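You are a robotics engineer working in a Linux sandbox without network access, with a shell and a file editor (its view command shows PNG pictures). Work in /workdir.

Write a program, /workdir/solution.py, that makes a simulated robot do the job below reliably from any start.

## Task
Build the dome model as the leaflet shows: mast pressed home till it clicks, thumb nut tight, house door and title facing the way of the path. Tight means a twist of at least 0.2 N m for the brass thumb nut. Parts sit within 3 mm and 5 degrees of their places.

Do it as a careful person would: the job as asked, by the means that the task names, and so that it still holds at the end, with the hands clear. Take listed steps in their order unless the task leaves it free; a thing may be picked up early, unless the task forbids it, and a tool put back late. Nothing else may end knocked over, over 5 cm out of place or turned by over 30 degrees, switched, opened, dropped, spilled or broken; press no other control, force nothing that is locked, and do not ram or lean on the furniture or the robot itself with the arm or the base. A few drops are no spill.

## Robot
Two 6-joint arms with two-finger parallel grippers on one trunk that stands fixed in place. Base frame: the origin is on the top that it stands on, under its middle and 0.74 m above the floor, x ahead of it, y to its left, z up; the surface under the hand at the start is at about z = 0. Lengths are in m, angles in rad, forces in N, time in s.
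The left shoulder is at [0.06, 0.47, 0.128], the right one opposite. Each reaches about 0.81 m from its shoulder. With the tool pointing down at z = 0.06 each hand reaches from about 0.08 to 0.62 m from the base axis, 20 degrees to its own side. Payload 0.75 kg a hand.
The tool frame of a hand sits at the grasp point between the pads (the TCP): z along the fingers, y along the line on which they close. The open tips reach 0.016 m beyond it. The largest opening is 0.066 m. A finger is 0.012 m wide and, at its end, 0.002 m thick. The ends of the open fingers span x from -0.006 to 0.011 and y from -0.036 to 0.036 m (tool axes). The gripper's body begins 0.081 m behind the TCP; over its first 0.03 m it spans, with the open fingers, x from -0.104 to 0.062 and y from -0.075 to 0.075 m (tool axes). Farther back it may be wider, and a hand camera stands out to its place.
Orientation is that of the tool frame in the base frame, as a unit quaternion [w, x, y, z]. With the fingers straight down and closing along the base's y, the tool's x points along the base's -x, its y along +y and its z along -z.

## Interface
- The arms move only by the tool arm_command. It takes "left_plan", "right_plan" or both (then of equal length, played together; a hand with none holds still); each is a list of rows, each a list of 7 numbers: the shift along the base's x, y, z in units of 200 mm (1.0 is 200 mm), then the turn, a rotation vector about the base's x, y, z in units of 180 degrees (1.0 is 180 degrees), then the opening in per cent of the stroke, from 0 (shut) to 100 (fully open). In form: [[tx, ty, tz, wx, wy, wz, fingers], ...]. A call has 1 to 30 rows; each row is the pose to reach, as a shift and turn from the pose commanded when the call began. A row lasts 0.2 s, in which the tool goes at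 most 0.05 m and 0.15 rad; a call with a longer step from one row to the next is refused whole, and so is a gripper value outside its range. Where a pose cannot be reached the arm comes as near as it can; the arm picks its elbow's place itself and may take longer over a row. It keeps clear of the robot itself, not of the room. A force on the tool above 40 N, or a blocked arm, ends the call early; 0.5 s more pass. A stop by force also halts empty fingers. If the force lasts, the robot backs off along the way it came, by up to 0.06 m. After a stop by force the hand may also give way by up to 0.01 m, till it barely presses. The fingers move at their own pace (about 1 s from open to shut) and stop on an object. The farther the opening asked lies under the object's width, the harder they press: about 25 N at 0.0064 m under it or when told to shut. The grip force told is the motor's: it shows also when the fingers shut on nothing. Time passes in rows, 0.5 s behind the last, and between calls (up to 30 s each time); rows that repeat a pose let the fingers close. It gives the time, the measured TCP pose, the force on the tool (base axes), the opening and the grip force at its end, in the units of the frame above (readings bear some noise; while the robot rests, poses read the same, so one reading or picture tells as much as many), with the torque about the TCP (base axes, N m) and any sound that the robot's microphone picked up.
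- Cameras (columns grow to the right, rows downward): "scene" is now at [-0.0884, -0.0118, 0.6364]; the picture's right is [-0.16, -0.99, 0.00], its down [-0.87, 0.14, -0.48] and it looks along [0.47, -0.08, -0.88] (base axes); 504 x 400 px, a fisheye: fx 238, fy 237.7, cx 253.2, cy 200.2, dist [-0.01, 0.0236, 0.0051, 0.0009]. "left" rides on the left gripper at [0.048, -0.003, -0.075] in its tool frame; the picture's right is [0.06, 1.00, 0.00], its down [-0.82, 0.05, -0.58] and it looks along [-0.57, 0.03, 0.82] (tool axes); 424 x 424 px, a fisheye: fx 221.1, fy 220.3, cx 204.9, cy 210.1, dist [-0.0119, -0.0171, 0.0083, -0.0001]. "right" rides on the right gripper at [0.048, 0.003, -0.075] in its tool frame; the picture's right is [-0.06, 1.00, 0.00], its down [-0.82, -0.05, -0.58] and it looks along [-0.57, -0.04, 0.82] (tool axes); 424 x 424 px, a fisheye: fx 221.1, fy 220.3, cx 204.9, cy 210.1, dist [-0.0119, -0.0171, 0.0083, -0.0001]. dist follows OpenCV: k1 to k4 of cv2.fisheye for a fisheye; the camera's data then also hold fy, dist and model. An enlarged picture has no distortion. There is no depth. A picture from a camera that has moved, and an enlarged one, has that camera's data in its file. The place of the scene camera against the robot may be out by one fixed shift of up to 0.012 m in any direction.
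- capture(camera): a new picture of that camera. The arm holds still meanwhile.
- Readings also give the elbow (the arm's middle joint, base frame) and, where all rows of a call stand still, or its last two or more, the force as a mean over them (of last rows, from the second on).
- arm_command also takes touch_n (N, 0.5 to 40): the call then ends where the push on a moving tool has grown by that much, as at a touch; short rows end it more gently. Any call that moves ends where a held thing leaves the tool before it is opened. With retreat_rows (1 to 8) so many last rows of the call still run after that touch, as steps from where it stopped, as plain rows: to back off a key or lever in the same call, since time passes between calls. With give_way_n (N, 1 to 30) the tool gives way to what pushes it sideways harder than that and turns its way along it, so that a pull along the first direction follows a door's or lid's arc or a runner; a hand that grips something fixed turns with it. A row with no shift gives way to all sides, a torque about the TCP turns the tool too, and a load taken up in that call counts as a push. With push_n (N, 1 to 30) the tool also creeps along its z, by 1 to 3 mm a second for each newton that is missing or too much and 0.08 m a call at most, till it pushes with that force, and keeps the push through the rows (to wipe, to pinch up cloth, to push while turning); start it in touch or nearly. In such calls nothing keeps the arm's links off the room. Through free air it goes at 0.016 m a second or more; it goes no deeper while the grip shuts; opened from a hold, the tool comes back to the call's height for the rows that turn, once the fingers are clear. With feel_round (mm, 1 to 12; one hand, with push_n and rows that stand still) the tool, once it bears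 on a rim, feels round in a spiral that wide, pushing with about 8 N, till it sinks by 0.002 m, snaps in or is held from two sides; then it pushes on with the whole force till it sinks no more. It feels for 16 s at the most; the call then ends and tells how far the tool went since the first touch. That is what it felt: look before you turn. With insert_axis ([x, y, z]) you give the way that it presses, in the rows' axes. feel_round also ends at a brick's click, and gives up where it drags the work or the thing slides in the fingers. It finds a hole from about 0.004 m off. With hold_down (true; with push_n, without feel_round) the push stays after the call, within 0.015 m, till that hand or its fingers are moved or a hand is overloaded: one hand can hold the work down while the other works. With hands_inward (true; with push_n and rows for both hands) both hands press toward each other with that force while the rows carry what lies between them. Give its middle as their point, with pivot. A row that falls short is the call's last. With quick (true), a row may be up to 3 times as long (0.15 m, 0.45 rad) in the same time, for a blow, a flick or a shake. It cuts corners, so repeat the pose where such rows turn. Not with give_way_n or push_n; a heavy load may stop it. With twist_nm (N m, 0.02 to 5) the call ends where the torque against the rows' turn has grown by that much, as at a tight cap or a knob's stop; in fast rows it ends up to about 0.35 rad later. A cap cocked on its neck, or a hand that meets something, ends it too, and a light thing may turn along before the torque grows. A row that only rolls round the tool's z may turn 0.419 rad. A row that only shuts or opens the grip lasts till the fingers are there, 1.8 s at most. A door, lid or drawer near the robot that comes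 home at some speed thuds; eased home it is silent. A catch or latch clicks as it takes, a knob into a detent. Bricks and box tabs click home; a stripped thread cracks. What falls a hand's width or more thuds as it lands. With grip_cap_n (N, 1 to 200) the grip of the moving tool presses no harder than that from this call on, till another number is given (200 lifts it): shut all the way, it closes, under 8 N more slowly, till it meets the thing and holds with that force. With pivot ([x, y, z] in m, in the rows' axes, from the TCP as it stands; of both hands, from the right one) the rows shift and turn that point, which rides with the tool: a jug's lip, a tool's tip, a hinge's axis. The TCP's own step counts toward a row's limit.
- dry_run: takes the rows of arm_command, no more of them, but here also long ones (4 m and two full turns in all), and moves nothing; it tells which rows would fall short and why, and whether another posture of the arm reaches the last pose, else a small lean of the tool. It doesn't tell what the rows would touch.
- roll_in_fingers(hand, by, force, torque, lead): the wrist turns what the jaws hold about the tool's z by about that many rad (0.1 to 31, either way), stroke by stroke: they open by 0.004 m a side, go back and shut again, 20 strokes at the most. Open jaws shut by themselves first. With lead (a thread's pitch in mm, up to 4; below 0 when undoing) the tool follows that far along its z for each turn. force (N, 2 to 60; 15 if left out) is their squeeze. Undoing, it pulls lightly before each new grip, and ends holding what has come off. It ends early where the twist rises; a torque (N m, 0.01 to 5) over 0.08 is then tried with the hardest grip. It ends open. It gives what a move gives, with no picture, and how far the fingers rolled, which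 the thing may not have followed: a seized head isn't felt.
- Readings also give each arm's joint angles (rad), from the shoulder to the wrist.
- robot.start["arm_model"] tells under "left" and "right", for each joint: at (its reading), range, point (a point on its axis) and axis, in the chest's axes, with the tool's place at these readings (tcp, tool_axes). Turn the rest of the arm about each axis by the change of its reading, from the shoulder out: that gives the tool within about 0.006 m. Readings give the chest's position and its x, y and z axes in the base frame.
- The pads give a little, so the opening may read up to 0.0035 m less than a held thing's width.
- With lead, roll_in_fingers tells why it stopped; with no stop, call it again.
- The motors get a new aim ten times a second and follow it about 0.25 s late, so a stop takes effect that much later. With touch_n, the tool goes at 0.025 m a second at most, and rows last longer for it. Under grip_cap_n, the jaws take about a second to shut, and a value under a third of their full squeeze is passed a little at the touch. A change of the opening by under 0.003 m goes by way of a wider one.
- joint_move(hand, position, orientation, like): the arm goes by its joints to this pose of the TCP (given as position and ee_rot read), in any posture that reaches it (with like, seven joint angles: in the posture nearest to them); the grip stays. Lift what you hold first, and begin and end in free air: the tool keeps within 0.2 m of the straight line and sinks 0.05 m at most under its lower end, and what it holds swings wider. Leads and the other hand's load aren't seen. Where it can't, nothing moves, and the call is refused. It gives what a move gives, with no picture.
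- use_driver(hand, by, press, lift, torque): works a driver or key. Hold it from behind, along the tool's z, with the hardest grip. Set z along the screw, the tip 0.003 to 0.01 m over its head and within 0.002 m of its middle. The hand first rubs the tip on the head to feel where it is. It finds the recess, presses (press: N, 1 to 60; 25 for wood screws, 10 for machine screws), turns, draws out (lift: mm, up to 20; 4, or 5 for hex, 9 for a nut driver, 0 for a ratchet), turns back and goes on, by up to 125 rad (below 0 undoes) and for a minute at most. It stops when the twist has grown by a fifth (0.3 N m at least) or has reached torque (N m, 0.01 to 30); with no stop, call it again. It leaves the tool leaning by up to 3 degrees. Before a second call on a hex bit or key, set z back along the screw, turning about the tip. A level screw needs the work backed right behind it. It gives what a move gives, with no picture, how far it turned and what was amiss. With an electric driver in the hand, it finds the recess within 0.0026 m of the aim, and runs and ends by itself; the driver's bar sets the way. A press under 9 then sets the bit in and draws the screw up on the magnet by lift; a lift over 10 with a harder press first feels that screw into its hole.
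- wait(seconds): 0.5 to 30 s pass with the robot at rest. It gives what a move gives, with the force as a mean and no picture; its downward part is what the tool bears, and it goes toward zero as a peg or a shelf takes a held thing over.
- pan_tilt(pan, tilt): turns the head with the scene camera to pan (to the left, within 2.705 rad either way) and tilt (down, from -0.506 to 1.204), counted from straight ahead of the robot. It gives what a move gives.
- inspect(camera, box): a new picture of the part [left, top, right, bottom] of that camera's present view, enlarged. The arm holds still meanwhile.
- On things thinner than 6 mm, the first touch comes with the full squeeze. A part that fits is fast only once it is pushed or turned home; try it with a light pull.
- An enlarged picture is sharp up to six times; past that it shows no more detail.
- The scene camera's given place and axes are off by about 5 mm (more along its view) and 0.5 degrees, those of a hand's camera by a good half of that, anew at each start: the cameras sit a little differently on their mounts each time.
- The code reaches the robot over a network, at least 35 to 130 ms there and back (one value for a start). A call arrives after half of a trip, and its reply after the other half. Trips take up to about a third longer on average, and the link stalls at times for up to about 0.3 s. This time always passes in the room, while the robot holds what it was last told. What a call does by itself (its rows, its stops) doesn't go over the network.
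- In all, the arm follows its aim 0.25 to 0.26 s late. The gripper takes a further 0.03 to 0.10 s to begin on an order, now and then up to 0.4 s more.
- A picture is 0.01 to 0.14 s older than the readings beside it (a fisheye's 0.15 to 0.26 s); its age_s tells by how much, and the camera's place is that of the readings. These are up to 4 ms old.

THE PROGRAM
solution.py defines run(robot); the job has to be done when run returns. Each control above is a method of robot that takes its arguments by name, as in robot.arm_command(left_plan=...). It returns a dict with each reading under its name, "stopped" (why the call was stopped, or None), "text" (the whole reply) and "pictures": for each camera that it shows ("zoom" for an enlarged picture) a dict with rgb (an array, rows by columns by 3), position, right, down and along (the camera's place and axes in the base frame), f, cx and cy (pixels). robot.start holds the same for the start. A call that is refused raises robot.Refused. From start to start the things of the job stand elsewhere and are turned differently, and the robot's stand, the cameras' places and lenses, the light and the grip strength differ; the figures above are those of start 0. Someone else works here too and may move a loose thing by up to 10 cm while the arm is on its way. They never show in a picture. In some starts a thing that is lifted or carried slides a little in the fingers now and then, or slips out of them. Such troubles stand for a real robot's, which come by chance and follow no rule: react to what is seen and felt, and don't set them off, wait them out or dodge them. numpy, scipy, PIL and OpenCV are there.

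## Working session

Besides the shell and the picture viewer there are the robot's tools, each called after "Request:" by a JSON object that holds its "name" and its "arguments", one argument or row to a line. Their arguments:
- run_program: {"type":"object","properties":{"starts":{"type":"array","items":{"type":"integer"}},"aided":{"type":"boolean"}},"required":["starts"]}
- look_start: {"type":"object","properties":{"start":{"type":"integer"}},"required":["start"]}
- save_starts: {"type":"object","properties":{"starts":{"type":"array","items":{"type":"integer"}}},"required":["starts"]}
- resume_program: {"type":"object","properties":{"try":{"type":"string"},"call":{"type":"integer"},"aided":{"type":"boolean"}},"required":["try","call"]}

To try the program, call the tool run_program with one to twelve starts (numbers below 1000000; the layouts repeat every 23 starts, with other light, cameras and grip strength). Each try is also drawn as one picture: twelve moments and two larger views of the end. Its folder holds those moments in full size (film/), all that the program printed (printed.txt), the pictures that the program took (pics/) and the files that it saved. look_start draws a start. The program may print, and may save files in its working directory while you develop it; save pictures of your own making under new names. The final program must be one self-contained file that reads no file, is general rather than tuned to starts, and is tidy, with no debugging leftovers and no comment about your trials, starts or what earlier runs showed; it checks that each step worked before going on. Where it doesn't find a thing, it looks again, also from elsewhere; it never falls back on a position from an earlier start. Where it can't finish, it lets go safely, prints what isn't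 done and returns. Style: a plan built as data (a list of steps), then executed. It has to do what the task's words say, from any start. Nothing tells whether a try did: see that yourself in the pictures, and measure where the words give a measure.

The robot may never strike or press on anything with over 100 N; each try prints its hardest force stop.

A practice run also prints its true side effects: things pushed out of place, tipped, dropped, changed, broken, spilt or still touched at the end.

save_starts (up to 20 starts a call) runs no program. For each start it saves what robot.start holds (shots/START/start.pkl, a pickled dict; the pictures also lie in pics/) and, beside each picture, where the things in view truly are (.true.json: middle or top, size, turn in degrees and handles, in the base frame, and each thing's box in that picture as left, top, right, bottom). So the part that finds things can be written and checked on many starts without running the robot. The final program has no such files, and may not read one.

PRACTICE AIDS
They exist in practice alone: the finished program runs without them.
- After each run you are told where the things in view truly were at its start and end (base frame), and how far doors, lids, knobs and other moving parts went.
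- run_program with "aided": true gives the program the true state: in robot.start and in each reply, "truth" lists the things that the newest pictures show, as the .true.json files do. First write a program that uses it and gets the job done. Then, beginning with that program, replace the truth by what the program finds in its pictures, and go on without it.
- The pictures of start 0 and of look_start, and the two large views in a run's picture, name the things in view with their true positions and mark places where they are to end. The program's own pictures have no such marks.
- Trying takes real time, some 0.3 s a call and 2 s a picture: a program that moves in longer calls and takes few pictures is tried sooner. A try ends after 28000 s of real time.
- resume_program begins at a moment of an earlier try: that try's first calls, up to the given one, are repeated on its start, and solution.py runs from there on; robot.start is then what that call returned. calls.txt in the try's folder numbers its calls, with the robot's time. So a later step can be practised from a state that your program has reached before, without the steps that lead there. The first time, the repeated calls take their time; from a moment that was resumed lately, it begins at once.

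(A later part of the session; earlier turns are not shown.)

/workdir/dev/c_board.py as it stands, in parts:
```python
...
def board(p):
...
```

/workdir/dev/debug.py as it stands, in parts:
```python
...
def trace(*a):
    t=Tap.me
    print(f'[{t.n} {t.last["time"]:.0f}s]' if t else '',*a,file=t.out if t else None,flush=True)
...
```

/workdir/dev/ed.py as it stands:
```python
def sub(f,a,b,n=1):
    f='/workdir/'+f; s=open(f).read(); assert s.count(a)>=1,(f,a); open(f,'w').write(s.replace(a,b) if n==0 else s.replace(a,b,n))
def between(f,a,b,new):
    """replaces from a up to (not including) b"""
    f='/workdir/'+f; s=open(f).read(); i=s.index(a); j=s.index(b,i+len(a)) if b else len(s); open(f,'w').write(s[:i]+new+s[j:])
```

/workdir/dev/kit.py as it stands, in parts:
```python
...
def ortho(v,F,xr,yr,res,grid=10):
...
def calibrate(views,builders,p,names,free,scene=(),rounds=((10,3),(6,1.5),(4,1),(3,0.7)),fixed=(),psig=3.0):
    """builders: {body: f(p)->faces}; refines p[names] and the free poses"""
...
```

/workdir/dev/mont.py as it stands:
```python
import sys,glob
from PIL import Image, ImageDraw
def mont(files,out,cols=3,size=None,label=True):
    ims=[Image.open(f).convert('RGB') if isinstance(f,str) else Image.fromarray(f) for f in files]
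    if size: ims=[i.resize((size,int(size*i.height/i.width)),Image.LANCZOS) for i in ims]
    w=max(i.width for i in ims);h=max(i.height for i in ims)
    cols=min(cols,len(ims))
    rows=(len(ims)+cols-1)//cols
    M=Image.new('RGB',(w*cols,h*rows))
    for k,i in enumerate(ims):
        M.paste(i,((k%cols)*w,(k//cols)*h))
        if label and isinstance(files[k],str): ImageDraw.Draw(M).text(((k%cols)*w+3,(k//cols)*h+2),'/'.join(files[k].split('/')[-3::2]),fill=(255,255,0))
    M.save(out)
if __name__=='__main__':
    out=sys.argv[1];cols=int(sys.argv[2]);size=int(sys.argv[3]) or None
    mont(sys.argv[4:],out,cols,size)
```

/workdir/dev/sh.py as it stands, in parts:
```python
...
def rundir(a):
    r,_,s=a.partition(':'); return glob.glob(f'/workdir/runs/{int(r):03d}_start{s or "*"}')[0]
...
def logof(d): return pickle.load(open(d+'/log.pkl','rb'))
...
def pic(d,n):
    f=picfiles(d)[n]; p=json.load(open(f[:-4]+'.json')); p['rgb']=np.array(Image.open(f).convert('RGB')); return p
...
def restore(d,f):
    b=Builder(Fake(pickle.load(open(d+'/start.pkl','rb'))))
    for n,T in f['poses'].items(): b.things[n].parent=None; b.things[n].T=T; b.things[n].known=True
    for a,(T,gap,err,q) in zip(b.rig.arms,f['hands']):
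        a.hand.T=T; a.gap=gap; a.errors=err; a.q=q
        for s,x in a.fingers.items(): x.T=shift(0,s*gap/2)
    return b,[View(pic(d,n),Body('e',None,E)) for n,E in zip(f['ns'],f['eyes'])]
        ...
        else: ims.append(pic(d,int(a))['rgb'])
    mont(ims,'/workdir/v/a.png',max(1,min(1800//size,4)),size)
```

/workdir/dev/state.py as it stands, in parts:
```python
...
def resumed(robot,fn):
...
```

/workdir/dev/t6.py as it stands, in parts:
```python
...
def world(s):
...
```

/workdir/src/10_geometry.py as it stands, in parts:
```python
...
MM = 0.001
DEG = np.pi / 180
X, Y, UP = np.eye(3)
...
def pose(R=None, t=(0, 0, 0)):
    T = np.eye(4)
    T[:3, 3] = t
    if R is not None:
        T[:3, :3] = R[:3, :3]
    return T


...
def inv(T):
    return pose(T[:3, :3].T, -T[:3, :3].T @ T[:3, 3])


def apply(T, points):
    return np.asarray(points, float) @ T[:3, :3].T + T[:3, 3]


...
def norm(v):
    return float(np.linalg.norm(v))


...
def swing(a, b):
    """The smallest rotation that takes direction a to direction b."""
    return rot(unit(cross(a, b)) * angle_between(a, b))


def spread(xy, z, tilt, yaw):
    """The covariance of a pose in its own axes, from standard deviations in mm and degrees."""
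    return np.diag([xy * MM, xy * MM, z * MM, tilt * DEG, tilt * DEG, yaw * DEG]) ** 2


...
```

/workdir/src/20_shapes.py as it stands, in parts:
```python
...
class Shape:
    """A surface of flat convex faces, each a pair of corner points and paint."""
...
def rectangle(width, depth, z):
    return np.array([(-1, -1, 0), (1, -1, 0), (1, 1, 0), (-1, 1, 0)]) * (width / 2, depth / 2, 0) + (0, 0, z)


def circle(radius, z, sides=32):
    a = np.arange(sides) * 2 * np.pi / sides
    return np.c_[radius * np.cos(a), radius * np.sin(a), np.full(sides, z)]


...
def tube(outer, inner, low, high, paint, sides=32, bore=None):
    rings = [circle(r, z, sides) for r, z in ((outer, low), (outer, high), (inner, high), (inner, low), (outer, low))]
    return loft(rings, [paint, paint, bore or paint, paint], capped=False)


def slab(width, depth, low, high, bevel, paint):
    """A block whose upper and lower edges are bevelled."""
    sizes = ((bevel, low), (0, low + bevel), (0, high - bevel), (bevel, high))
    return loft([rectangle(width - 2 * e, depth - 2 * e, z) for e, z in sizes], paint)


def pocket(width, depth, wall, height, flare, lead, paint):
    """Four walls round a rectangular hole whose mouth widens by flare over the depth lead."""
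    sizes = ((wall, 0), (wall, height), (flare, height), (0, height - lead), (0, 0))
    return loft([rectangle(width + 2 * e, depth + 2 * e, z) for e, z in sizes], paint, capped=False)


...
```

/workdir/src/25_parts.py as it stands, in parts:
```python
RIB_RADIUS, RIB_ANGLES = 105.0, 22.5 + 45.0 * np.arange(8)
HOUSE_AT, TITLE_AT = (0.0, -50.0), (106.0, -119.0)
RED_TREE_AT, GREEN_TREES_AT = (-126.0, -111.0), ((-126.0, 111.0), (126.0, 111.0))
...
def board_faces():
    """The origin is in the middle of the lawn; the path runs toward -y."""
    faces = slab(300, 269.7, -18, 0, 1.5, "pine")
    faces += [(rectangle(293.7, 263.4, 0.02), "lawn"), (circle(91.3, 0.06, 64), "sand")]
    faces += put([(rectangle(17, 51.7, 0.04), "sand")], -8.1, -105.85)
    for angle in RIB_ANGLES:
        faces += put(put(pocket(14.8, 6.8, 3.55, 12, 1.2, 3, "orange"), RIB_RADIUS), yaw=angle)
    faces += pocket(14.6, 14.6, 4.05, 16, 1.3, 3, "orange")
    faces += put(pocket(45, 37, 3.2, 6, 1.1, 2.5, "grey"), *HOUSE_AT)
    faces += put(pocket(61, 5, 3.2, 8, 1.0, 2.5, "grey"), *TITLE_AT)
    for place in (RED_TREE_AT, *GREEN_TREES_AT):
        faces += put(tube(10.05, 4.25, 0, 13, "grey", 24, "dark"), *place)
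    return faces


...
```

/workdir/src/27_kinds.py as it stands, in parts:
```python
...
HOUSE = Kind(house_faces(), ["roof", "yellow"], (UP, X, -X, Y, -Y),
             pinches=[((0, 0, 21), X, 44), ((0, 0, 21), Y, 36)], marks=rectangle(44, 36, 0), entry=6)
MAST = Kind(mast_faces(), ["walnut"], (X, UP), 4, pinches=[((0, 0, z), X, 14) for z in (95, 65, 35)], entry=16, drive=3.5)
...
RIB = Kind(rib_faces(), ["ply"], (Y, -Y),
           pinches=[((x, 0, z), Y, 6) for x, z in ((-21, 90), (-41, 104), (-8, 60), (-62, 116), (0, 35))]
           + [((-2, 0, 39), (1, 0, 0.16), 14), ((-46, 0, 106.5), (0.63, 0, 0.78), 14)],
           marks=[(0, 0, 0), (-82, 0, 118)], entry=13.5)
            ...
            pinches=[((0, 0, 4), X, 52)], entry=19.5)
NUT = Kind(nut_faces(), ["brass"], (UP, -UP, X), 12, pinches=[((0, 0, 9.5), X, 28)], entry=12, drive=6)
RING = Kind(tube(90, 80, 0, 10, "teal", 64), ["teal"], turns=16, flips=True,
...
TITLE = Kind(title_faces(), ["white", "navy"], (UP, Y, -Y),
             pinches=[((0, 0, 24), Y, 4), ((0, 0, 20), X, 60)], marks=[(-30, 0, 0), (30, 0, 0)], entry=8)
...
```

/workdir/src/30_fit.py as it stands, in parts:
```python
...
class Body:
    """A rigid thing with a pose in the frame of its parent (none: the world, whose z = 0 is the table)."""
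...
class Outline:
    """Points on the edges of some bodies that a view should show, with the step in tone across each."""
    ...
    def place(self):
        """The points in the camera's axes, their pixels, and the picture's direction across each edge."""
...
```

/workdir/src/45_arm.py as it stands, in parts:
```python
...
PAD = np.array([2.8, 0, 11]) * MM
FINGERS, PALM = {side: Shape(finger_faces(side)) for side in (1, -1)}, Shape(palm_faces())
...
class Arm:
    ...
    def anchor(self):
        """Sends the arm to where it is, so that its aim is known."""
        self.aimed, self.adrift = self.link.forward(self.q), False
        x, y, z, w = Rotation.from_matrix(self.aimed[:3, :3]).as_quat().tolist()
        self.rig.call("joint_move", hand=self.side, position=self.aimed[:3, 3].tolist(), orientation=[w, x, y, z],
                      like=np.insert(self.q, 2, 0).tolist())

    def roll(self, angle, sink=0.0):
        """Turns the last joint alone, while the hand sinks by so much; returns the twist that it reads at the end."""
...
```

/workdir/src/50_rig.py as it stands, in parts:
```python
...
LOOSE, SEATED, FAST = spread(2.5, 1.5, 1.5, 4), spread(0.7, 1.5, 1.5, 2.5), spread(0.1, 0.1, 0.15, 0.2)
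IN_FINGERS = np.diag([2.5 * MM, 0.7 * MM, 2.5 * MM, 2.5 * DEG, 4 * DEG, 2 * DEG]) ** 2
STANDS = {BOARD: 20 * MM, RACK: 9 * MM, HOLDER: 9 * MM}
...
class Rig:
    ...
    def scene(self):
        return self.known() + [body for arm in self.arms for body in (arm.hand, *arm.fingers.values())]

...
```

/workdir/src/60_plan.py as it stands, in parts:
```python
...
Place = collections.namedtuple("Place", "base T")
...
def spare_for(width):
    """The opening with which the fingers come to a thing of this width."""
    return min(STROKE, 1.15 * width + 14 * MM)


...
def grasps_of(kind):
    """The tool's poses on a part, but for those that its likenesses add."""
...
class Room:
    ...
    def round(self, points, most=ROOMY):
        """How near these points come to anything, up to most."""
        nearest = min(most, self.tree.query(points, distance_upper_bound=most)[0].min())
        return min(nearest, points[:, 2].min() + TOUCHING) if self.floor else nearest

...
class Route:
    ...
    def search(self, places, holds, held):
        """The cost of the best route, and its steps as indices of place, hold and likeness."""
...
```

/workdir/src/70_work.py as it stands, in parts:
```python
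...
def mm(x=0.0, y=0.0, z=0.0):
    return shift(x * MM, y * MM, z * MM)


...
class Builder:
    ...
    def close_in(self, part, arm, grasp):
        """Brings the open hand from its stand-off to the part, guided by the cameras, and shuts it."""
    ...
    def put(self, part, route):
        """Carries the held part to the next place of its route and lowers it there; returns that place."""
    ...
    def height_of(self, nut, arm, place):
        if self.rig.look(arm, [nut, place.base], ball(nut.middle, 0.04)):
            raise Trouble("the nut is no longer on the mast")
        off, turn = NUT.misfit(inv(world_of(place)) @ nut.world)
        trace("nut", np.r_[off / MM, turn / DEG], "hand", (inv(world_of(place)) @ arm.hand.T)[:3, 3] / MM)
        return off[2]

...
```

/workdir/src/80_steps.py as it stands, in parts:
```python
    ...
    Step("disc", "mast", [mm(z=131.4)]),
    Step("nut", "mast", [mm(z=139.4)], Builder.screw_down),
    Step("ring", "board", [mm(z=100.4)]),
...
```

```bash
cd /workdir && sed -n '/def overlay/,/^def /p' dev/kit.py; cat > dev/cr.py <<'E'
"""cr.py RUN:START SIZE n:x0,y0,x1,y1 (fractions %) ...; on = with overlay"""
from sh import *
d=rundir(sys.argv[1]); size=int(sys.argv[2]); ims=[]
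for a in sys.argv[3:]:
    n,_,box=a.partition(':'); ov=n[0]=='o'; n=int(n.lstrip('o')); im=pic(d,n)['rgb']; h,w=im.shape[:2]
    x0,y0,x1,y1=[float(x)/100 for x in box.split(',')] if box else (0,0,1,1)
    x0,x1,y0,y1=int(x0*w),int(x1*w),int(y0*h),int(y1*h)
    im=im[y0:y1,x0:x1]; im=(255*(im/255.)**0.7).astype(np.uint8)
    im=cv2.resize(im,(size,size),interpolation=cv2.INTER_CUBIC)
    if ov:
        f=[f for f in logof(d)[1] if n in f['ns']][-1]; b,vs=restore(d,f); v=vs[f['ns'].index(n)]
        o=Outline(v,[b.things[w] for w in f['wanted']],[x for x in b.rig.scene() if not(x.shape is PALM and norm(x.at-v.eye.at)<.1)])
        if len(o.owner):
            _,px,ac=o.place(); off,mer=o.search(px,ac,4); hit=(mer*np.exp(-.5*(off/1.2)**2)).max(1)>.06
            for p,k in zip(px,hit): cv2.circle(im,tuple(int(x*8) for x in (p+.5-(x0,y0))*size/(x1-x0,y1-y0)-.5),10,(0,255,255) if k else (255,0,255),-1,cv2.LINE_AA,3)
    ims.append(im)
mont(ims,'/workdir/v/a.png',max(1,min(1600//size,4)),size)
E
python3 dev/cr.py 024:11 400 597:30,20,65,70 o597:30,20,65,70 607:30,20,65,70 o607:30,20,65,70 612:30,20,65,70 o612:30,20,65,70 o608:35,35,75,85 o613:35,35,75,85
```

```text
def overlay(v,bodies,scene=(),k=2,crop=None):
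    im=cv2.resize(v.rgb,None,fx=k,fy=k,interpolation=cv2.INTER_CUBIC)
    o=Outline(v,bodies,scene,most=3000)
    if len(o.owner):
        P,px,ac=o.place(); off,mer=o.search(px,ac,4)
        good=(mer*np.exp(-0.5*(off/1.2)**2)).max(1)>0.06
        for p,gd in zip(px,good):
            q=((p+0.5)*k-0.5); cv2.circle(im,(int(round(q[0]*8)),int(round(q[1]*8))),6,(0,255,255) if gd else (255,0,255),-1,cv2.LINE_AA,3)
    if crop: im=im[crop[1]*k:crop[3]*k,crop[0]*k:crop[2]*k]
    return im
def ortho(v,F,xr,yr,res,grid=10):
```

View /workdir/v/a.png

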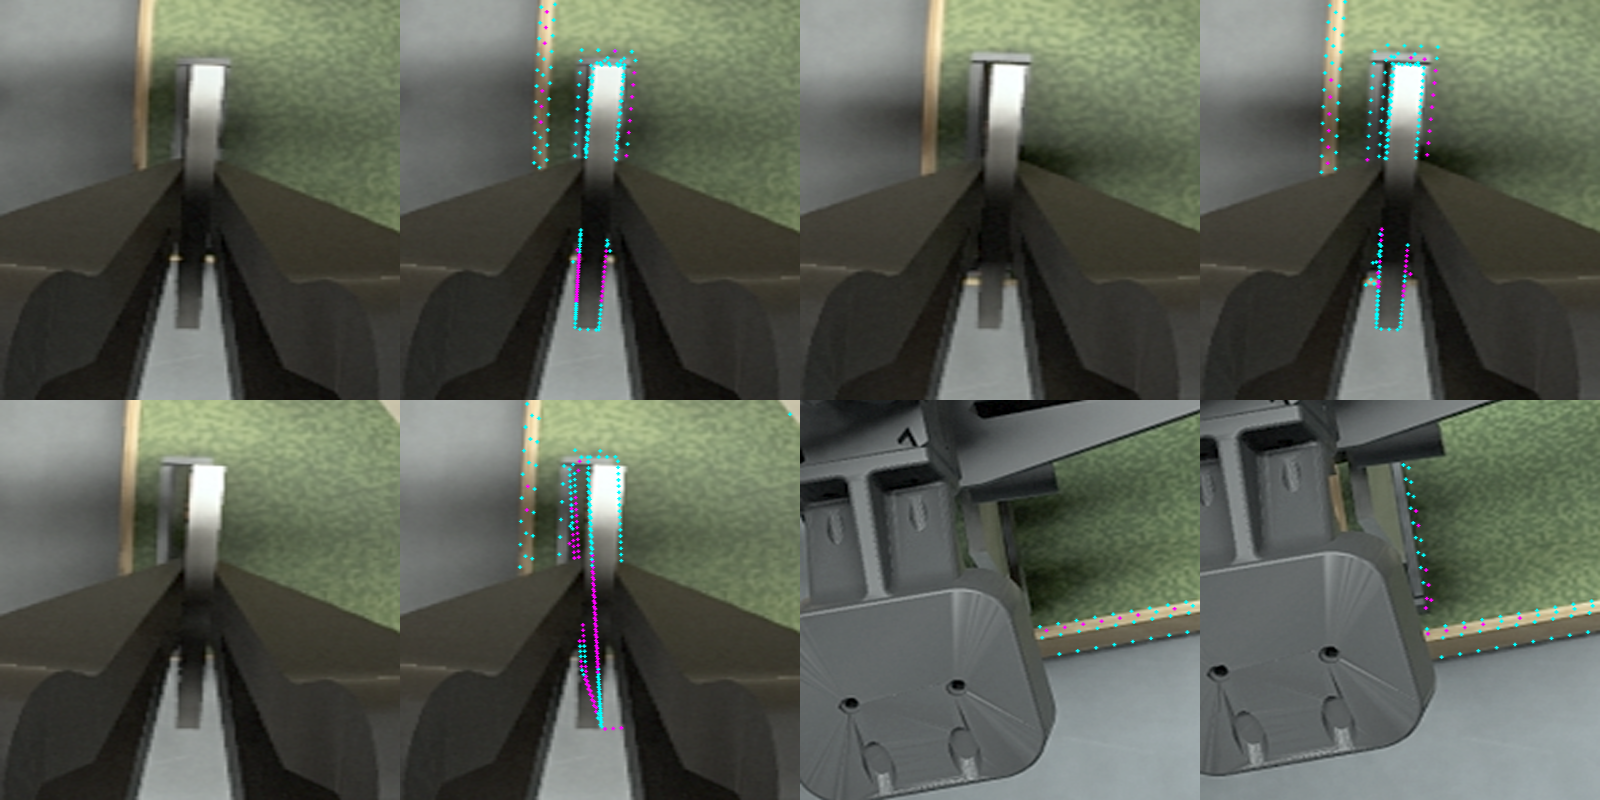

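```bash
cd /workdir/dev && sed -n '/def pocket/,/^$/p' ../src/20_shapes.py ../src/25_parts.py; cat c_board.py | head -50; cat > an15.py <<'E'
from sh import *
import collections
R=collections.defaultdict(list)
for d in glob.glob('/workdir/runs/020_*')+glob.glob('/workdir/runs/024_*'):
    L,F,X=logof(d)
    for f in F:
        w=f['wanted'][0]
        for i,(T,gap,err,q) in enumerate(f['hands']):
            P=f['poses'].get(w)
            if P is None or w=='board': continue
            loc=inv(T)@P; k=w.split()[0]
            K={'rib':RIB,'title':TITLE,'mast':MAST,'house':HOUSE}.get(k)
            if not K or norm(apply(loc,K.middle))>.07: continue
            wd={'rib':6,'title':4,'mast':14}.get(k,44 if gap>.038 else 36)
            if not wd-4<gap/MM<wd: continue
            j=np.abs(loc[1,:3]).argmax(); n=loc[:3,j]*np.sign(loc[1,j]); p0=apply(loc,(0,0,0))
            R[k].append([(p0-PAD)@n/MM,n[0]/DEG,n[2]/DEG])
for k,v in R.items():
    v=np.array(v); print(k,len(v),'med',np.median(v,0),'p90',np.percentile(np.abs(v),90,axis=0),'max',np.abs(v).max(0))
E
python3 an15.py
```

```text
def pocket(width, depth, wall, height, flare, lead, paint):
    """Four walls round a rectangular hole whose mouth widens by flare over the depth lead."""
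    sizes = ((wall, 0), (wall, height), (flare, height), (0, height - lead), (0, 0))
    return loft([rectangle(width + 2 * e, depth + 2 * e, z) for e, z in sizes], paint, capped=False)

from kit import *
def board(p):
    f=slab(p['W'],p['H'],-p['t'],0,p['bv'],'pine')+[(rectangle(p['W']-2*p['e'],p['H']-2*p['e'],0.02),'lawn'),(circle(p['rs'],0.06,64),'sand')]
    f+=put([(rectangle(p['pw'],p['H']/2-p['e']-80,0.04),'sand')],p['px'],-(p['H']/2-p['e']+80)/2)
    for k in range(8): f+=put(put(pocket(p['rl'],p['rw'],p['rwall'],p['rh'],p['rb'],p['rd'],'orange'),p['R']),yaw=22.5+45*k)
    f+=pocket(p['m'],p['m'],p['mwall'],p['mh'],p['mb'],p['md'],'orange')
    f+=put(pocket(p['hw'],p['hd'],p['hwall'],p['hh'],p['hb'],p['hl'],'grey'),p['hx'],p['hy'])
    f+=put(pocket(p['tw'],p['td'],p['twall'],p['th'],p['tb'],p['tl'],'grey'),p['tx'],p['ty'])
    for sx,sy in ((-1,1),(1,1),(-1,-1)): f+=put(tube(p['co'],p['ci'],0,p['ch'],'grey',24,'dark'),sx*p['ax'],sy*p['ay'])
    return f
if __name__=='__main__':
    p=dict(W=300,H=270,t=16,bv=1.8,e=3,rs=91.5,pw=17,px=-8.2,rl=15,rw=7,rwall=3.5,rh=12,rb=1.2,rd=3,R=105.2,m=14.4,mwall=4.2,mh=16.7,mb=1.2,md=3,hw=45.4,hd=37.4,hwall=3,hh=6.6,hb=0.9,hl=2.5,hx=0,hy=-50,tw=61,td=5,twall=3.5,th=8,tb=1.0,tl=2.5,tx=107,ty=-120,co=10.1,ci=4.27,ch=13,ax=126,ay=111)
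    B=Body('board',Shape(board(p)),shift(0.285,-0.021,0.018)@turn_z(-173*DEG))
    groups=[(4,[17]),(5,[3,4,5]),(5,[8,9,10]),(5,[12,13,14]),(5,[18,19]),(5,[21]),(5,[25,26]),(5,[28]),(5,[31,32]),(5,[35]),(5,[38,39]),(5,[41]),(5,[45,46]),(5,[48]),(4,[2])]
    views=[];free={}
    for run,ns in groups:
        eye=Body('eye',None,camT(loadp(run,ns[0]))); T0=eye.T.copy(); vs=[load(run,n,eye=eye) for n in ns]
        if len(ns)==1 and run==5:
            eye.T=eye.T@E; f=Fit(vs[:1],[B],{eye:spread(3,3,2,2)},reaches=(50,20,6),tries=30)
        else: f=Fit(vs[:1],[B],{eye:spread(8,8,3,3)},reaches=(24,12,6),tries=10)
        f=Fit(vs[:2],[B],{eye:spread(8,8,3,3)},reaches=(12,6,4)); E=inv(T0)@eye.T
        print(ns,round(f.support(B),2),six_of(E)/spread(1,1,1,1))
        if f.support(B)>0.4: views+=vs; free[eye]=spread(8,8,3,3)
    names=[n for n in p if n not in('W',)]
    calibrate(views,{B:board},p,names,free,rounds=((8,3),(6,1.5),(4,1),(3,0.7)),psig=1.5)
    pickle.dump((p,[v.eye.T for v in views]),open('/workdir/v/board.pkl','wb'))
    mont([overlay(v,[B],k=2,crop=(60,100,360,400)) for v in views[11:] if v.dist is None][:9],'/workdir/v/a.png',3)
house 15 med [-0.04  0.03 -0.02] p90 [ 0.13  0.44  0.67] max [ 0.16  0.5   0.72]
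mast 12 med [ 0.06 -0.1   0.15] p90 [ 0.13  0.48  0.48] max [ 0.16  0.63  0.54]
rib 114 med [ 0.06 -0.14  0.06] p90 [ 0.25  0.55  0.87] max [ 0.51  0.98  2.03]
title 26 med [ 0.04  0.11  0.24] p90 [  0.66   1.77  14.15] max [  0.76   2.92  15.13]
```

```bash
cd /workdir/dev && sed -n '/def calibrate/,/^def /p' kit.py | head -50; python3 tr.py 024 392 915 -v | grep "lowered\|check\|near" | cut -c1-120; python3 - <<'E'
from sh import *
d=rundir('024'); L,F,X=logof(d)
ims=[]
for n in (426,430,593,597,808,812):
    f=[f for f in F if min(f['ns'])>=n][0]; b,vs=restore(d,f); print(f['ns'],f['wanted'])
    for v in vs[:2]: ims.append(ortho(v,b.board.world@mm(z=8),(65,150),(-145,-95),5))
mont(ims,'/workdir/v/a.png',4,None) if 0 else cv2.imwrite('/workdir/v/a.png',np.vstack([np.hstack(ims[i:i+4]) for i in (0,4,8)])[...,::-1])
E
```

```text
def calibrate(views,builders,p,names,free,scene=(),rounds=((10,3),(6,1.5),(4,1),(3,0.7)),fixed=(),psig=3.0):
    """builders: {body: f(p)->faces}; refines p[names] and the free poses"""
    bodies=list(builders)+list(fixed); fr=list(free); first=[b.T.copy() for b in fr]; sig=np.concatenate([np.sqrt(np.diag(free[b])) for b in fr]); p0=dict(p)
    def mk(q):
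        cache={}
        for b,f in builders.items():
            if f not in cache: cache[f]=Shape(f(q))
        return {b:cache[f] for b,f in builders.items()}
    for reach,width in rounds:
        S=mk(p)
        for b in builders: b.shape=S[b]
        dS=[]
        for n in names:
            q=dict(p); q[n]+=0.01; S2=mk(q)
            dS.append([(S2[b].ends-b.shape.ends)/0.01 if b in builders and S2[b].ends.shape==b.shape.ends.shape else np.zeros_like(b.shape.ends) for b in bodies])
        rows=[]
        for v in views:
            sub=getattr(v,'only',bodies); o=Outline(v,sub,scene,most=1200)
            if not len(o.owner): continue
            o.owner=np.array([bodies.index(b) for b in sub])[o.owner]; o.bodies=bodies
            P,px,ac=o.place(); off,mer=o.search(px,ac,reach); J=o.slopes(P,px,ac,fr)*sig
            R=np.array([(inv(v.eye.world)@b.world)[:3,:3] for b in bodies])[o.owner]
            Jp=np.zeros((len(P),len(names)))
            for k in range(len(names)):
                d=np.zeros((len(P),3))
                for i in range(len(bodies)):
                    m=o.owner==i; e=o.edge[m,0].astype(int); t=o.edge[m,1:]; d[m]=dS[k][i][e,0]*(1-t)+dS[k][i][e,1]*t
                Jp[:,k]=((v.project(P+0.001*np.einsum('nij,nj->ni',R,d))-px)*ac).sum(1)/0.001*psig
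            rows.append((np.c_[J,Jp],off,mer))
        J,off,mer=(np.concatenate(x) for x in zip(*rows))
        moved=np.r_[np.concatenate([six_of(inv(T)@b.T) for T,b in zip(first,fr)])/sig,[(p[n]-p0[n])/psig for n in names]]
        x=np.zeros(J.shape[1])
        for w in np.geomspace(width,max(0.6,width/2),6):
            W=mer*np.exp(-0.5*((off-(J@x)[:,None])/w)**2); W/=W.sum(1,keepdims=True)+0.06; tr=0.3/(w*w+0.3)
            H=tr*(J.T*W.sum(1))@J+np.eye(len(x)); x=np.linalg.solve(H,tr*J.T@(W*off).sum(1)-moved)
        for b,s in zip(fr,(x[:len(sig)]*sig).reshape(-1,6)): b.T=b.T@nudge(s)
        for n,d in zip(names,x[len(sig):]*psig): p[n]+=d
    sd=np.sqrt(np.diag(np.linalg.inv(H)))[len(sig):]*psig
    print('rms',np.sqrt((W*(off-(J@x)[:,None])**2).sum()/W.sum()).round(2),'inl',W.sum(1).mean().round(2),' '.join(f'{n}={p[n]:.2f}({s:.2f})' for n,s in zip(names,sd)))
    S=mk(p)
    for b in builders: b.shape=S[b]
    return p
def loadlog(run,start='*'):
414 near title [0.2 -0.3 0.2 -0.4 0.1 -0.2]
438 lowered title 0.3 [1.5 0.3 0.2 0.5]
444 check title [1.5 -0.1 0.2 179.9]
519 near title [0.1 0.3 -0.1 -1. -0. -0.3]
556 lowered title -1.1 [1. 1.9 -0.9 1.2]
562 check title [1.2 2.8 -0.7 179.3]
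585 near title [-0.1 0.5 -0.6 -1.4 -0.2 0.7]
609 lowered title 6.0 [1.2 0.5 5.8 0.7]
625 lowered title 7.1 [-0.4 -1.6 6.3 4.4]
640 lowered title 8.7 [0.9 1.5 8.6 1.1]
672 lowered title 10.0 [1.5 1.9 8.8 1.1]
691 lowered title 0.9 [1.4 4.9 1.2 2.2]
709 lowered title 0.4 [1. 4.9 0.5 3.4]
754 lowered title -0.6 [-0.9 -1.5 -0.8 0.6]
760 check title [-1.1 -1.4 -0. 1. ]
793 near title [0.6 0.2 0.1 -1.1 -0.3 0.3]
819 lowered title 0.1 [1.2 0.1 -0.3 0.5]
825 check title [1.1 -0. 0.1 0.7]
844 near red tree [-2.9 0.2 -2.1 -0.1 0.1 -0.5]
865 lowered red tree 13.0 [-1.2 1.3 12.9 1.2]
882 lowered red tree 7.1 [0.1 0.1 7. 1.8]
902 lowered red tree -0.2 [-1.4 0.8 -0.1 0.6]
908 check red tree [-1.1 0.8 0.1 0.2]
[436, 437, 438] ['title', 'board', 'rack', 'holder']
[436, 437, 438] ['title', 'board', 'rack', 'holder']
[593, 594, 595] ['title', 'board', 'rack', 'holder']
[597, 598, 599] ['title', 'board', 'rack', 'holder']
[817, 818, 819] ['title', 'board', 'rack', 'holder']
[817, 818, 819] ['title', 'board', 'rack', 'holder']
```

```bash
cd /workdir/dev && cat > c_board2.py <<'E'
from sh import *
def board(p):
    f=slab(p['W'],p['H'],-18,0,1.5,'pine')+[(rectangle(p['W']-2*p['e'],p['H']-2*p['e'],0.02),'lawn'),(circle(91.3,0.06,64),'sand')]
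    f+=put([(rectangle(17,51.7,0.04),'sand')],-8.1,-105.85)
    for k in range(8): f+=put(put(pocket(14.8,6.8,3.55,12,1.2,3,'orange'),RIB_RADIUS),yaw=22.5+45*k)
    f+=pocket(14.6,14.6,4.05,16,1.3,3,'orange')+put(pocket(45,37,3.2,6,1.1,2.5,'grey'),p['hx'],p['hy'])
    f+=put(pocket(p['tw'],5,p['twall'],p['th'],1.0,2.5,'grey'),p['tx'],p['ty'])
    for k in 'abc': f+=put(tube(p['co'],p['ci'],0,p['ch'],'grey',24,'dark'),p[k+'x'],p[k+'y'])
    return f
p=dict(W=300,H=269.7,e=3.15,hx=0,hy=-50,tw=61,twall=3.2,th=8,tx=107,ty=-119,co=10.05,ci=4.25,ch=13,ax=-126,ay=-111,bx=-126,by=111,cx=126,cy=111)
B=Body('board',Shape(board(p)),np.eye(4)); views=[]; free={}
for a,step in (('024',1),('020:0',5),('020:6',5),('020:13',5)):
  d=rundir(a); L,F,X=logof(d)
  for f in [f for f in F if 'board' in f['wanted'] and len(f['ns'])==3][::step]:
    if a=='024' and f['ns'][0]<400: continue
    b,vs=restore(d,f); Bi=inv(b.board.world)
    for v in vs[:2]:
        if v.dist is not None and norm((Bi@v.eye.T)[:2,3])>.25: continue
        v.eye.T=Bi@v.eye.T; v.sc=[Body('x',x.shape,Bi@x.world) for x in b.rig.scene() if x is not b.board and not(x.shape is PALM and norm((Bi@x.world)[:3,3]-v.eye.at)<.1)]
        if v.dist is not None: views.append(v); free[v.eye]=spread(1,1,.4,.4)
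print(len(views))
import kit
O=kit.Outline; kit.Outline=lambda v,sub,scene,most:O(v,sub,v.sc,most=most)
for vs in (views[0::2],views[1::2]):
    q=dict(p); calibrate(vs,{B:board},q,list(p),{v.eye:free[v.eye] for v in vs},rounds=((6,2),(4,1),(3,0.7)),psig=1.5)
E
time python3 c_board2.py
```

```text
86
rms 0.5 inl 0.76 W=300.85(0.12) H=270.80(0.09) e=3.74(0.03) hx=-0.09(0.06) hy=-50.01(0.06) tw=61.23(0.17) twall=3.05(0.04) th=7.13(0.17) tx=108.00(0.08) ty=-120.01(0.05) co=9.94(0.06) ci=3.92(0.12) ch=12.82(0.17) ax=-125.97(0.12) ay=-111.07(0.10) bx=-126.04(0.17) by=111.02(0.20) cx=125.74(0.19) cy=110.90(0.26)
rms 0.48 inl 0.76 W=301.06(0.12) H=270.93(0.09) e=3.80(0.03) hx=-0.09(0.06) hy=-49.92(0.07) tw=61.24(0.18) twall=3.07(0.05) th=7.30(0.21) tx=108.07(0.09) ty=-120.02(0.05) co=9.97(0.05) ci=3.96(0.10) ch=12.75(0.14) ax=-126.06(0.13) ay=-110.97(0.11) bx=-126.08(0.14) by=111.03(0.13) cx=125.76(0.17) cy=110.91(0.22)
real	0m39.799s
user	0m41.970s
sys	0m1.999s
```

```bash
cd /workdir && python3 dev/tr.py 024 200 334 -v | grep -v "creep\|leg\|line\|fit" | cut -c1-220;  python3 dev/cr.py 024:11 400 332 o332 333 o333 231 o231 232 o232
```

```text
== 024_start11
229 wring 0.04 [0. 5. 6. 5. 3. 6. 8. 5. 3. 3. 5. 7. 5. 6. 5. 6. 2. 1. 4. 3. 5. 2. 0. 3. 6. 2. 4. 3. 1. 6. 2. 5. 5. 7. 4. 3. 4. 6. 6. 6. 4. 3. 3. 8. 5.]
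236 nut [-0.2 0.3 -0.2 0.9] hand [0.3 0.5 23.5]
250 near nut [-0. 0.6 0.7 -0.2 0.2 -0.2]
251 shut nut 25.7 [0]
254 nut [-0.3 0.2 -0.4 0.7] hand [-0.2 0.4 19.5]
292 wring 0.03 [0. 6. 6. 7. 5. 6. 3. 4. 6. 7. 7. 9. 6. 3. 0. 2. 0. 2. 3. 6. 2. 2. 1. 6. 5. 9. 7. 10. 10. 6. 7. 13. 17. 20. 24. 19. 6. 17. 22.]
299 nut [-0.3 0.5 -1. 0.8] hand [4.3 -2.2 20.2]
316 near nut [-0.8 -0.1 -1.5 -0.6 0.4 0.1]
317 shut nut 26.1 [0]
320 nut [-0.4 0.4 -1. 1.1] hand [0.4 0.8 18.4]
329 wring 0.08 [0. 15. 6. 8. 18. 28. 26. 18. 18. 19.]
334 check nut [-0.4 0.5 -0.9 0.8]
334 plan ring 0.78 [(0, 'r', 23, 0), (1, 'r', 23, 0)]
Traceback (most recent call last):
  File "/workdir/dev/cr.py", line 5, in <module>
    n,_,box=a.partition(':'); ov=n[0]=='o'; n=int(n.lstrip('o')); im=pic(d,n)['rgb']; h,w=im.shape[:2]
                                                                     ~~~^^^^^
  File "/workdir/dev/sh.py", line 12, in pic
    f=picfiles(d)[n]; p=json.load(open(f[:-4]+'.json')); p['rgb']=np.array(Image.open(f).convert('RGB')); return p
      ~~~~~~~~~~~^^^
KeyError: 231
```

```bash
cd /workdir && python3 dev/cr.py 024:11 400 332:30,30,70,70 o332:30,30,70,70 334 o334 o235 o236 o298 o299; python3 - <<'E'
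import sys; sys.path.insert(0,'/workdir/dev')
from sh import *
L=logof(rundir('024'))[0]
for n,name,k,r in L:
    if 280<=n<=292 or 320<=n<=330:
        if 'right_moment' in r: print(n,r['right_joint angles'][-1],r['right_moment'],r['right_wrist_force'],r['right_finger_gap'],r['right_grip_force'],r['right_position'])
E
```

```text
280 0.524 [0.11, -0.13, 0.1] [1.4, 0.1, -1.6] 0.0257 25.0 [0.3205, -0.0785, 0.1764]
281 0.648 [0.19, -0.22, 0.13] [0.8, -2.5, -2.0] 0.0257 25.2 [0.3205, -0.0786, 0.1764]
282 0.766 [0.06, -0.12, 0.13] [3.1, 0.6, 0.9] 0.0257 25.3 [0.3205, -0.0787, 0.1764]
283 0.885 [0.08, -0.08, 0.09] [1.0, 0.0, 0.9] 0.0257 24.7 [0.3205, -0.0787, 0.1764]
284 1.004 [0.12, -0.15, 0.1] [2.3, 0.7, 0.4] 0.0257 24.9 [0.3205, -0.0788, 0.1764]
285 1.124 [0.02, 0.06, 0.16] [3.2, 4.1, -0.3] 0.0257 24.5 [0.3204, -0.0788, 0.1764]
286 1.241 [0.17, -0.18, 0.2] [0.2, -0.9, -0.5] 0.0257 25.1 [0.3203, -0.0788, 0.1764]
287 1.361 [-0.04, 0.09, 0.23] [2.6, 2.3, 0.0] 0.0257 25.1 [0.3199, -0.0788, 0.1764]
288 1.485 [-0.03, 0.11, 0.27] [3.4, 2.3, 0.0] 0.0257 24.8 [0.3193, -0.0785, 0.1764]
289 1.6 [-0.05, 0.07, 0.22] [1.7, 2.9, 0.0] 0.0261 25.1 [0.3188, -0.078, 0.1765]
290 1.726 [-0.09, 0.04, 0.09] [3.6, 5.7, 0.3] 0.0257 24.9 [0.3176, -0.0768, 0.1764]
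291 1.843 [0.04, 0.12, 0.2] [3.2, 2.6, -1.1] 0.0254 24.9 [0.3171, -0.0759, 0.1763]
292 1.963 [-0.01, 0.09, 0.25] [2.0, 2.5, -0.4] 0.0251 25.2 [0.3166, -0.0757, 0.1763]
321 -2.492 [-0.1, 0.06, 0.23] [5.2, 5.1, 0.4] 0.0264 25.2 [0.3192, -0.0811, 0.1755]
322 -2.374 [0.03, 0.02, 0.14] [4.4, 4.5, 0.2] 0.0264 25.4 [0.3183, -0.081, 0.1758]
323 -2.255 [-0.04, 0.03, 0.16] [4.6, 5.4, 2.1] 0.0257 24.6 [0.3186, -0.0807, 0.1758]
324 -2.14 [-0.19, 0.0, 0.26] [5.4, 7.3, -0.3] 0.0257 24.9 [0.3194, -0.0807, 0.1756]
325 -2.023 [0.01, -0.06, 0.36] [3.6, 3.9, 0.0] 0.0257 25.1 [0.3196, -0.0807, 0.1757]
326 -1.902 [0.01, -0.04, 0.34] [4.8, 5.1, -0.2] 0.0257 25.2 [0.3201, -0.081, 0.1758]
327 -1.78 [0.05, -0.06, 0.26] [5.9, 5.4, -0.4] 0.0261 24.4 [0.3215, -0.0818, 0.1756]
328 -1.662 [0.14, -0.13, 0.26] [5.0, 3.2, -0.9] 0.0257 24.4 [0.3226, -0.083, 0.1759]
329 -1.539 [0.14, -0.17, 0.27] [3.5, 1.9, -0.3] 0.0254 24.9 [0.3237, -0.084, 0.1759]
330 -1.529 [-0.03, 0.0, 0.07] [4.1, 4.8, 0.2] 0.0393 0.2 [0.3188, -0.0813, 0.1761]
```

View /workdir/v/a.png

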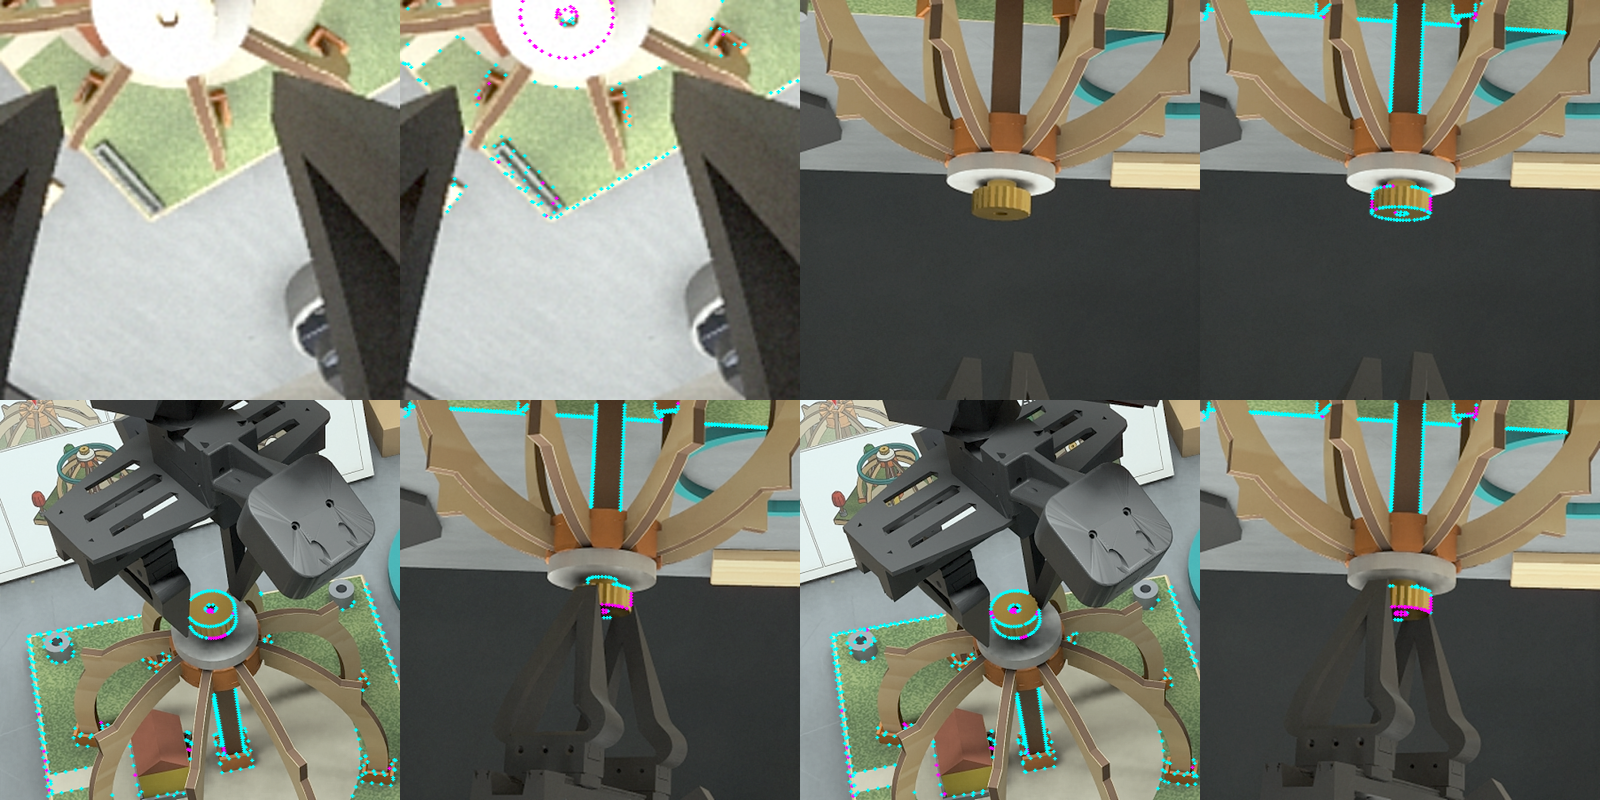

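```bash
cd /workdir && cat > /tmp/p2.py <<'E'
import sys; sys.path.insert(0,'/workdir/dev')
from ed import *
sub('src/25_parts.py','(106.0, -119.0)','(108.0, -120.0)')
sub('src/25_parts.py','slab(300, 269.7, -18','slab(300.8, 270.7, -18')
sub('src/25_parts.py','rectangle(293.7, 263.4','rectangle(293.5, 263.3')
sub('src/25_parts.py','pocket(61, 5, 3.2, 8, 1.0','pocket(61.2, 5, 3.05, 7.5, 1.0')
sub('src/25_parts.py','tube(10.05, 4.25, 0, 13','tube(10, 4.1, 0, 13')
sub('src/50_rig.py','[2.5 * MM, 0.7 * MM, 2.5 * MM, 2.5 * DEG, 4 * DEG, 2 * DEG]','[2.5 * MM, 0.4 * MM, 2.5 * MM, 1.2 * DEG, 4 * DEG, 1.1 * DEG]')
sub('src/80_steps.py','mm(z=139.4)','mm(z=138.6)')
sub('src/27_kinds.py','entry=12, drive=6','entry=13, drive=6.5')
E
python3 /tmp/p2.py; cd dev && python3 res.py 024:11 334 && cd .. && cat > dev/e11.py <<'E'

def run(robot):
    def f(b):
        rig=b.rig; arm=rig.arms[1]; nut=b.things['nut']; seat=Place(b.things['mast'],mm(z=138.6))
        arm.anchor(); g=[g for g in grasps_of(NUT) if g.T[2,2]<-.999][0]
        now=inv(nut.world)@arm.hand.T
        g=g._replace(T=pose(swing(now[:3,2],-UP)@now[:3,:3],g.T[:3,3])); arm.opening=spare_for(.028)
        arm.roll(2.0-arm.q[5]); now=inv(nut.world)@arm.hand.T
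        g=g._replace(T=pose(swing(now[:3,2],-UP)@now[:3,:3],g.T[:3,3]))
        trace('idle+',[arm.roll(0.1) for _ in range(5)],'idle-',[arm.roll(-0.1) for _ in range(5)])
        b.close_in(nut,arm,g)
        trace('back',[(arm.roll(-0.04),round(arm.q[5],2)) for _ in range(45)])
        b.height_of(nut,arm,seat)
    resumed(robot,f)
E
dev/mk.sh dev/state.py dev/e11.py; grep -n "^ *334\b\|^335\b" runs/024_start11/calls.txt | head -3; head -3 runs/024_start11/calls.txt; wc -l runs/024_start11/calls.txt; sed -n '1230,1238p' runs/024_start11/calls.txt | cut -c1-100
```

```text
state of call 334
1978 solution.py
334:334 387.9 s arm_command
335:335 388.7 s arm_command
1 1.7 s arm_command
2 4.4 s arm_command
3 6.2 s arm_command
1912 runs/024_start11/calls.txt
1230 1376.5 s arm_command
1231 1379.7 s arm_command
1232 1379.7 s capture
1233 1379.8 s inspect
1234 1379.9 s inspect
1235 1383.2 s arm_command
1236 1385.9 s arm_command
1237 1387.7 s arm_command
1238 1387.7 s capture
```

Request:
{"name": "resume_program", "arguments": {
  "try": "024_start11",
  "call": 1234,
  "aided": true
}}

```text
start 11: the program ran to its end; ended at 1487 s after 79 calls; force stops 0; side effects: site nut is still touched; picture: runs/025_start11/film.png
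truly, at the start (base frame, m): site board middle [0.32, -0.076, 0.018], turned 176.0 degrees; plywood rib middle [0.245, 0.163, 0.074], turned -80.0 degrees; plywood rib middle [0.278, 0.169, 0.074], turned -80.0 degrees; plywood rib middle [0.312, 0.175, 0.074], turned -80.0 degrees; plywood rib middle [0.345, 0.181, 0.074], turned -80.0 degrees; plywood rib middle [0.379, 0.187, 0.074], turned -80.0 degrees; plywood rib middle [0.412, 0.193, 0.074], turned -80.0 degrees; plywood rib middle [0.445, 0.199, 0.074], turned -80.0 degrees; plywood rib middle [0.479, 0.205, 0.074], turned -80.0 degrees; green model tree middle [0.209, 0.342, 0.038], turned 44.0 degrees; green model tree middle [0.301, 0.421, 0.038], turned 85.0 degrees; red model tree middle [0.531, 0.398, 0.038], turned 46.0 degrees; title plate middle [0.297, 0.317, 0.026], turned -89.0 degrees; model house middle [0.299, -0.344, 0.023], turned -92.0 degrees; crown hub middle [0.335, -0.533, 0.009], turned 45.0 degrees; clamp disc middle [0.258, -0.421, 0.004], turned -107.0 degrees
truly, at the end (base frame, m): site board middle [0.314, -0.083, 0.018], turned 176.0 degrees; plywood rib middle [0.334, -0.143, 0.085], turned -71.0 degrees; plywood rib middle [0.371, -0.111, 0.085], turned -26.0 degrees; plywood rib middle [0.286, -0.14, 0.085], turned -116.0 degrees; plywood rib middle [0.374, -0.063, 0.085], turned 19.0 degrees; plywood rib middle [0.254, -0.103, 0.085], turned -161.0 degrees; plywood rib middle [0.342, -0.027, 0.085], turned 64.0 degrees; plywood rib middle [0.257, -0.056, 0.085], turned 154.0 degrees; plywood rib middle [0.294, -0.024, 0.085], turned 109.0 degrees; green model tree middle [0.209, 0.342, 0.038], turned 44.0 degrees; green model tree middle [0.301, 0.421, 0.038],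 turned 85.0 degrees; red model tree middle [0.531, 0.398, 0.038], turned 46.0 degrees; title plate middle [0.297, 0.318, 0.026], turned -89.0 degrees; model house middle [0.317, -0.033, 0.043], turned 176.0 degrees; crown hub middle [0.314, -0.084, 0.142], turned 176.0 degrees; clamp disc middle [0.314, -0.084, 0.155], turned -50.0 degrees
```

```bash
cd /workdir && grep "idle\|back\|nut \[" runs/025_start11/trace.txt | sed 's/np.float64//g' | cut -c1-1100
```

```text
[14 1402s] idle+ [0.06, 0.1, 0.08, 0.05, 0.12] idle- [-0.06, -0.03, -0.09, -0.05, -0.07]
[30 1415s] near nut [ 0.  -0.2  0.6 -0.5  0.4  0.2]
[76 1487s] back [(-0.22, (1.96)), (-0.22, (1.92)), (-0.21, (1.88)), (-0.21, (1.84)), (-0.15, (1.8)), (-0.13, (1.76)), (-0.1, (1.72)), (-0.14, (1.68)), (-0.2, (1.65)), (-0.25, (1.61)), (-0.24, (1.56)), (-0.27, (1.52)), (-0.26, (1.48)), (-0.29, (1.45)), (-0.24, (1.41)), (-0.2, (1.36)), (-0.19, (1.33)), (-0.19, (1.28)), (-0.2, (1.24)), (-0.16, (1.21)), (-0.19, (1.16)), (-0.13, (1.13)), (-0.16, (1.08)), (-0.17, (1.04)), (-0.15, (1.01)), (-0.14, (0.96)), (-0.13, (0.92)), (-0.1, (0.88)), (-0.14, (0.84)), (-0.12, (0.8)), (-0.12, (0.76)), (-0.14, (0.72)), (-0.09, (0.68)), (-0.1, (0.64)), (-0.14, (0.6)), (-0.09, (0.56)), (-0.11, (0.52)), (-0.09, (0.48)), (-0.09, (0.44)), (-0.08, (0.4)), (-0.1, (0.36)), (-0.09, (0.32)), (-0.11, (0.28)), (-0.11, (0.24)), (-0.07, (0.2))]
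[79 1487s] nut [-0.1  0.2  0.2  0.8] hand [-2.  -2.  20.9]
```

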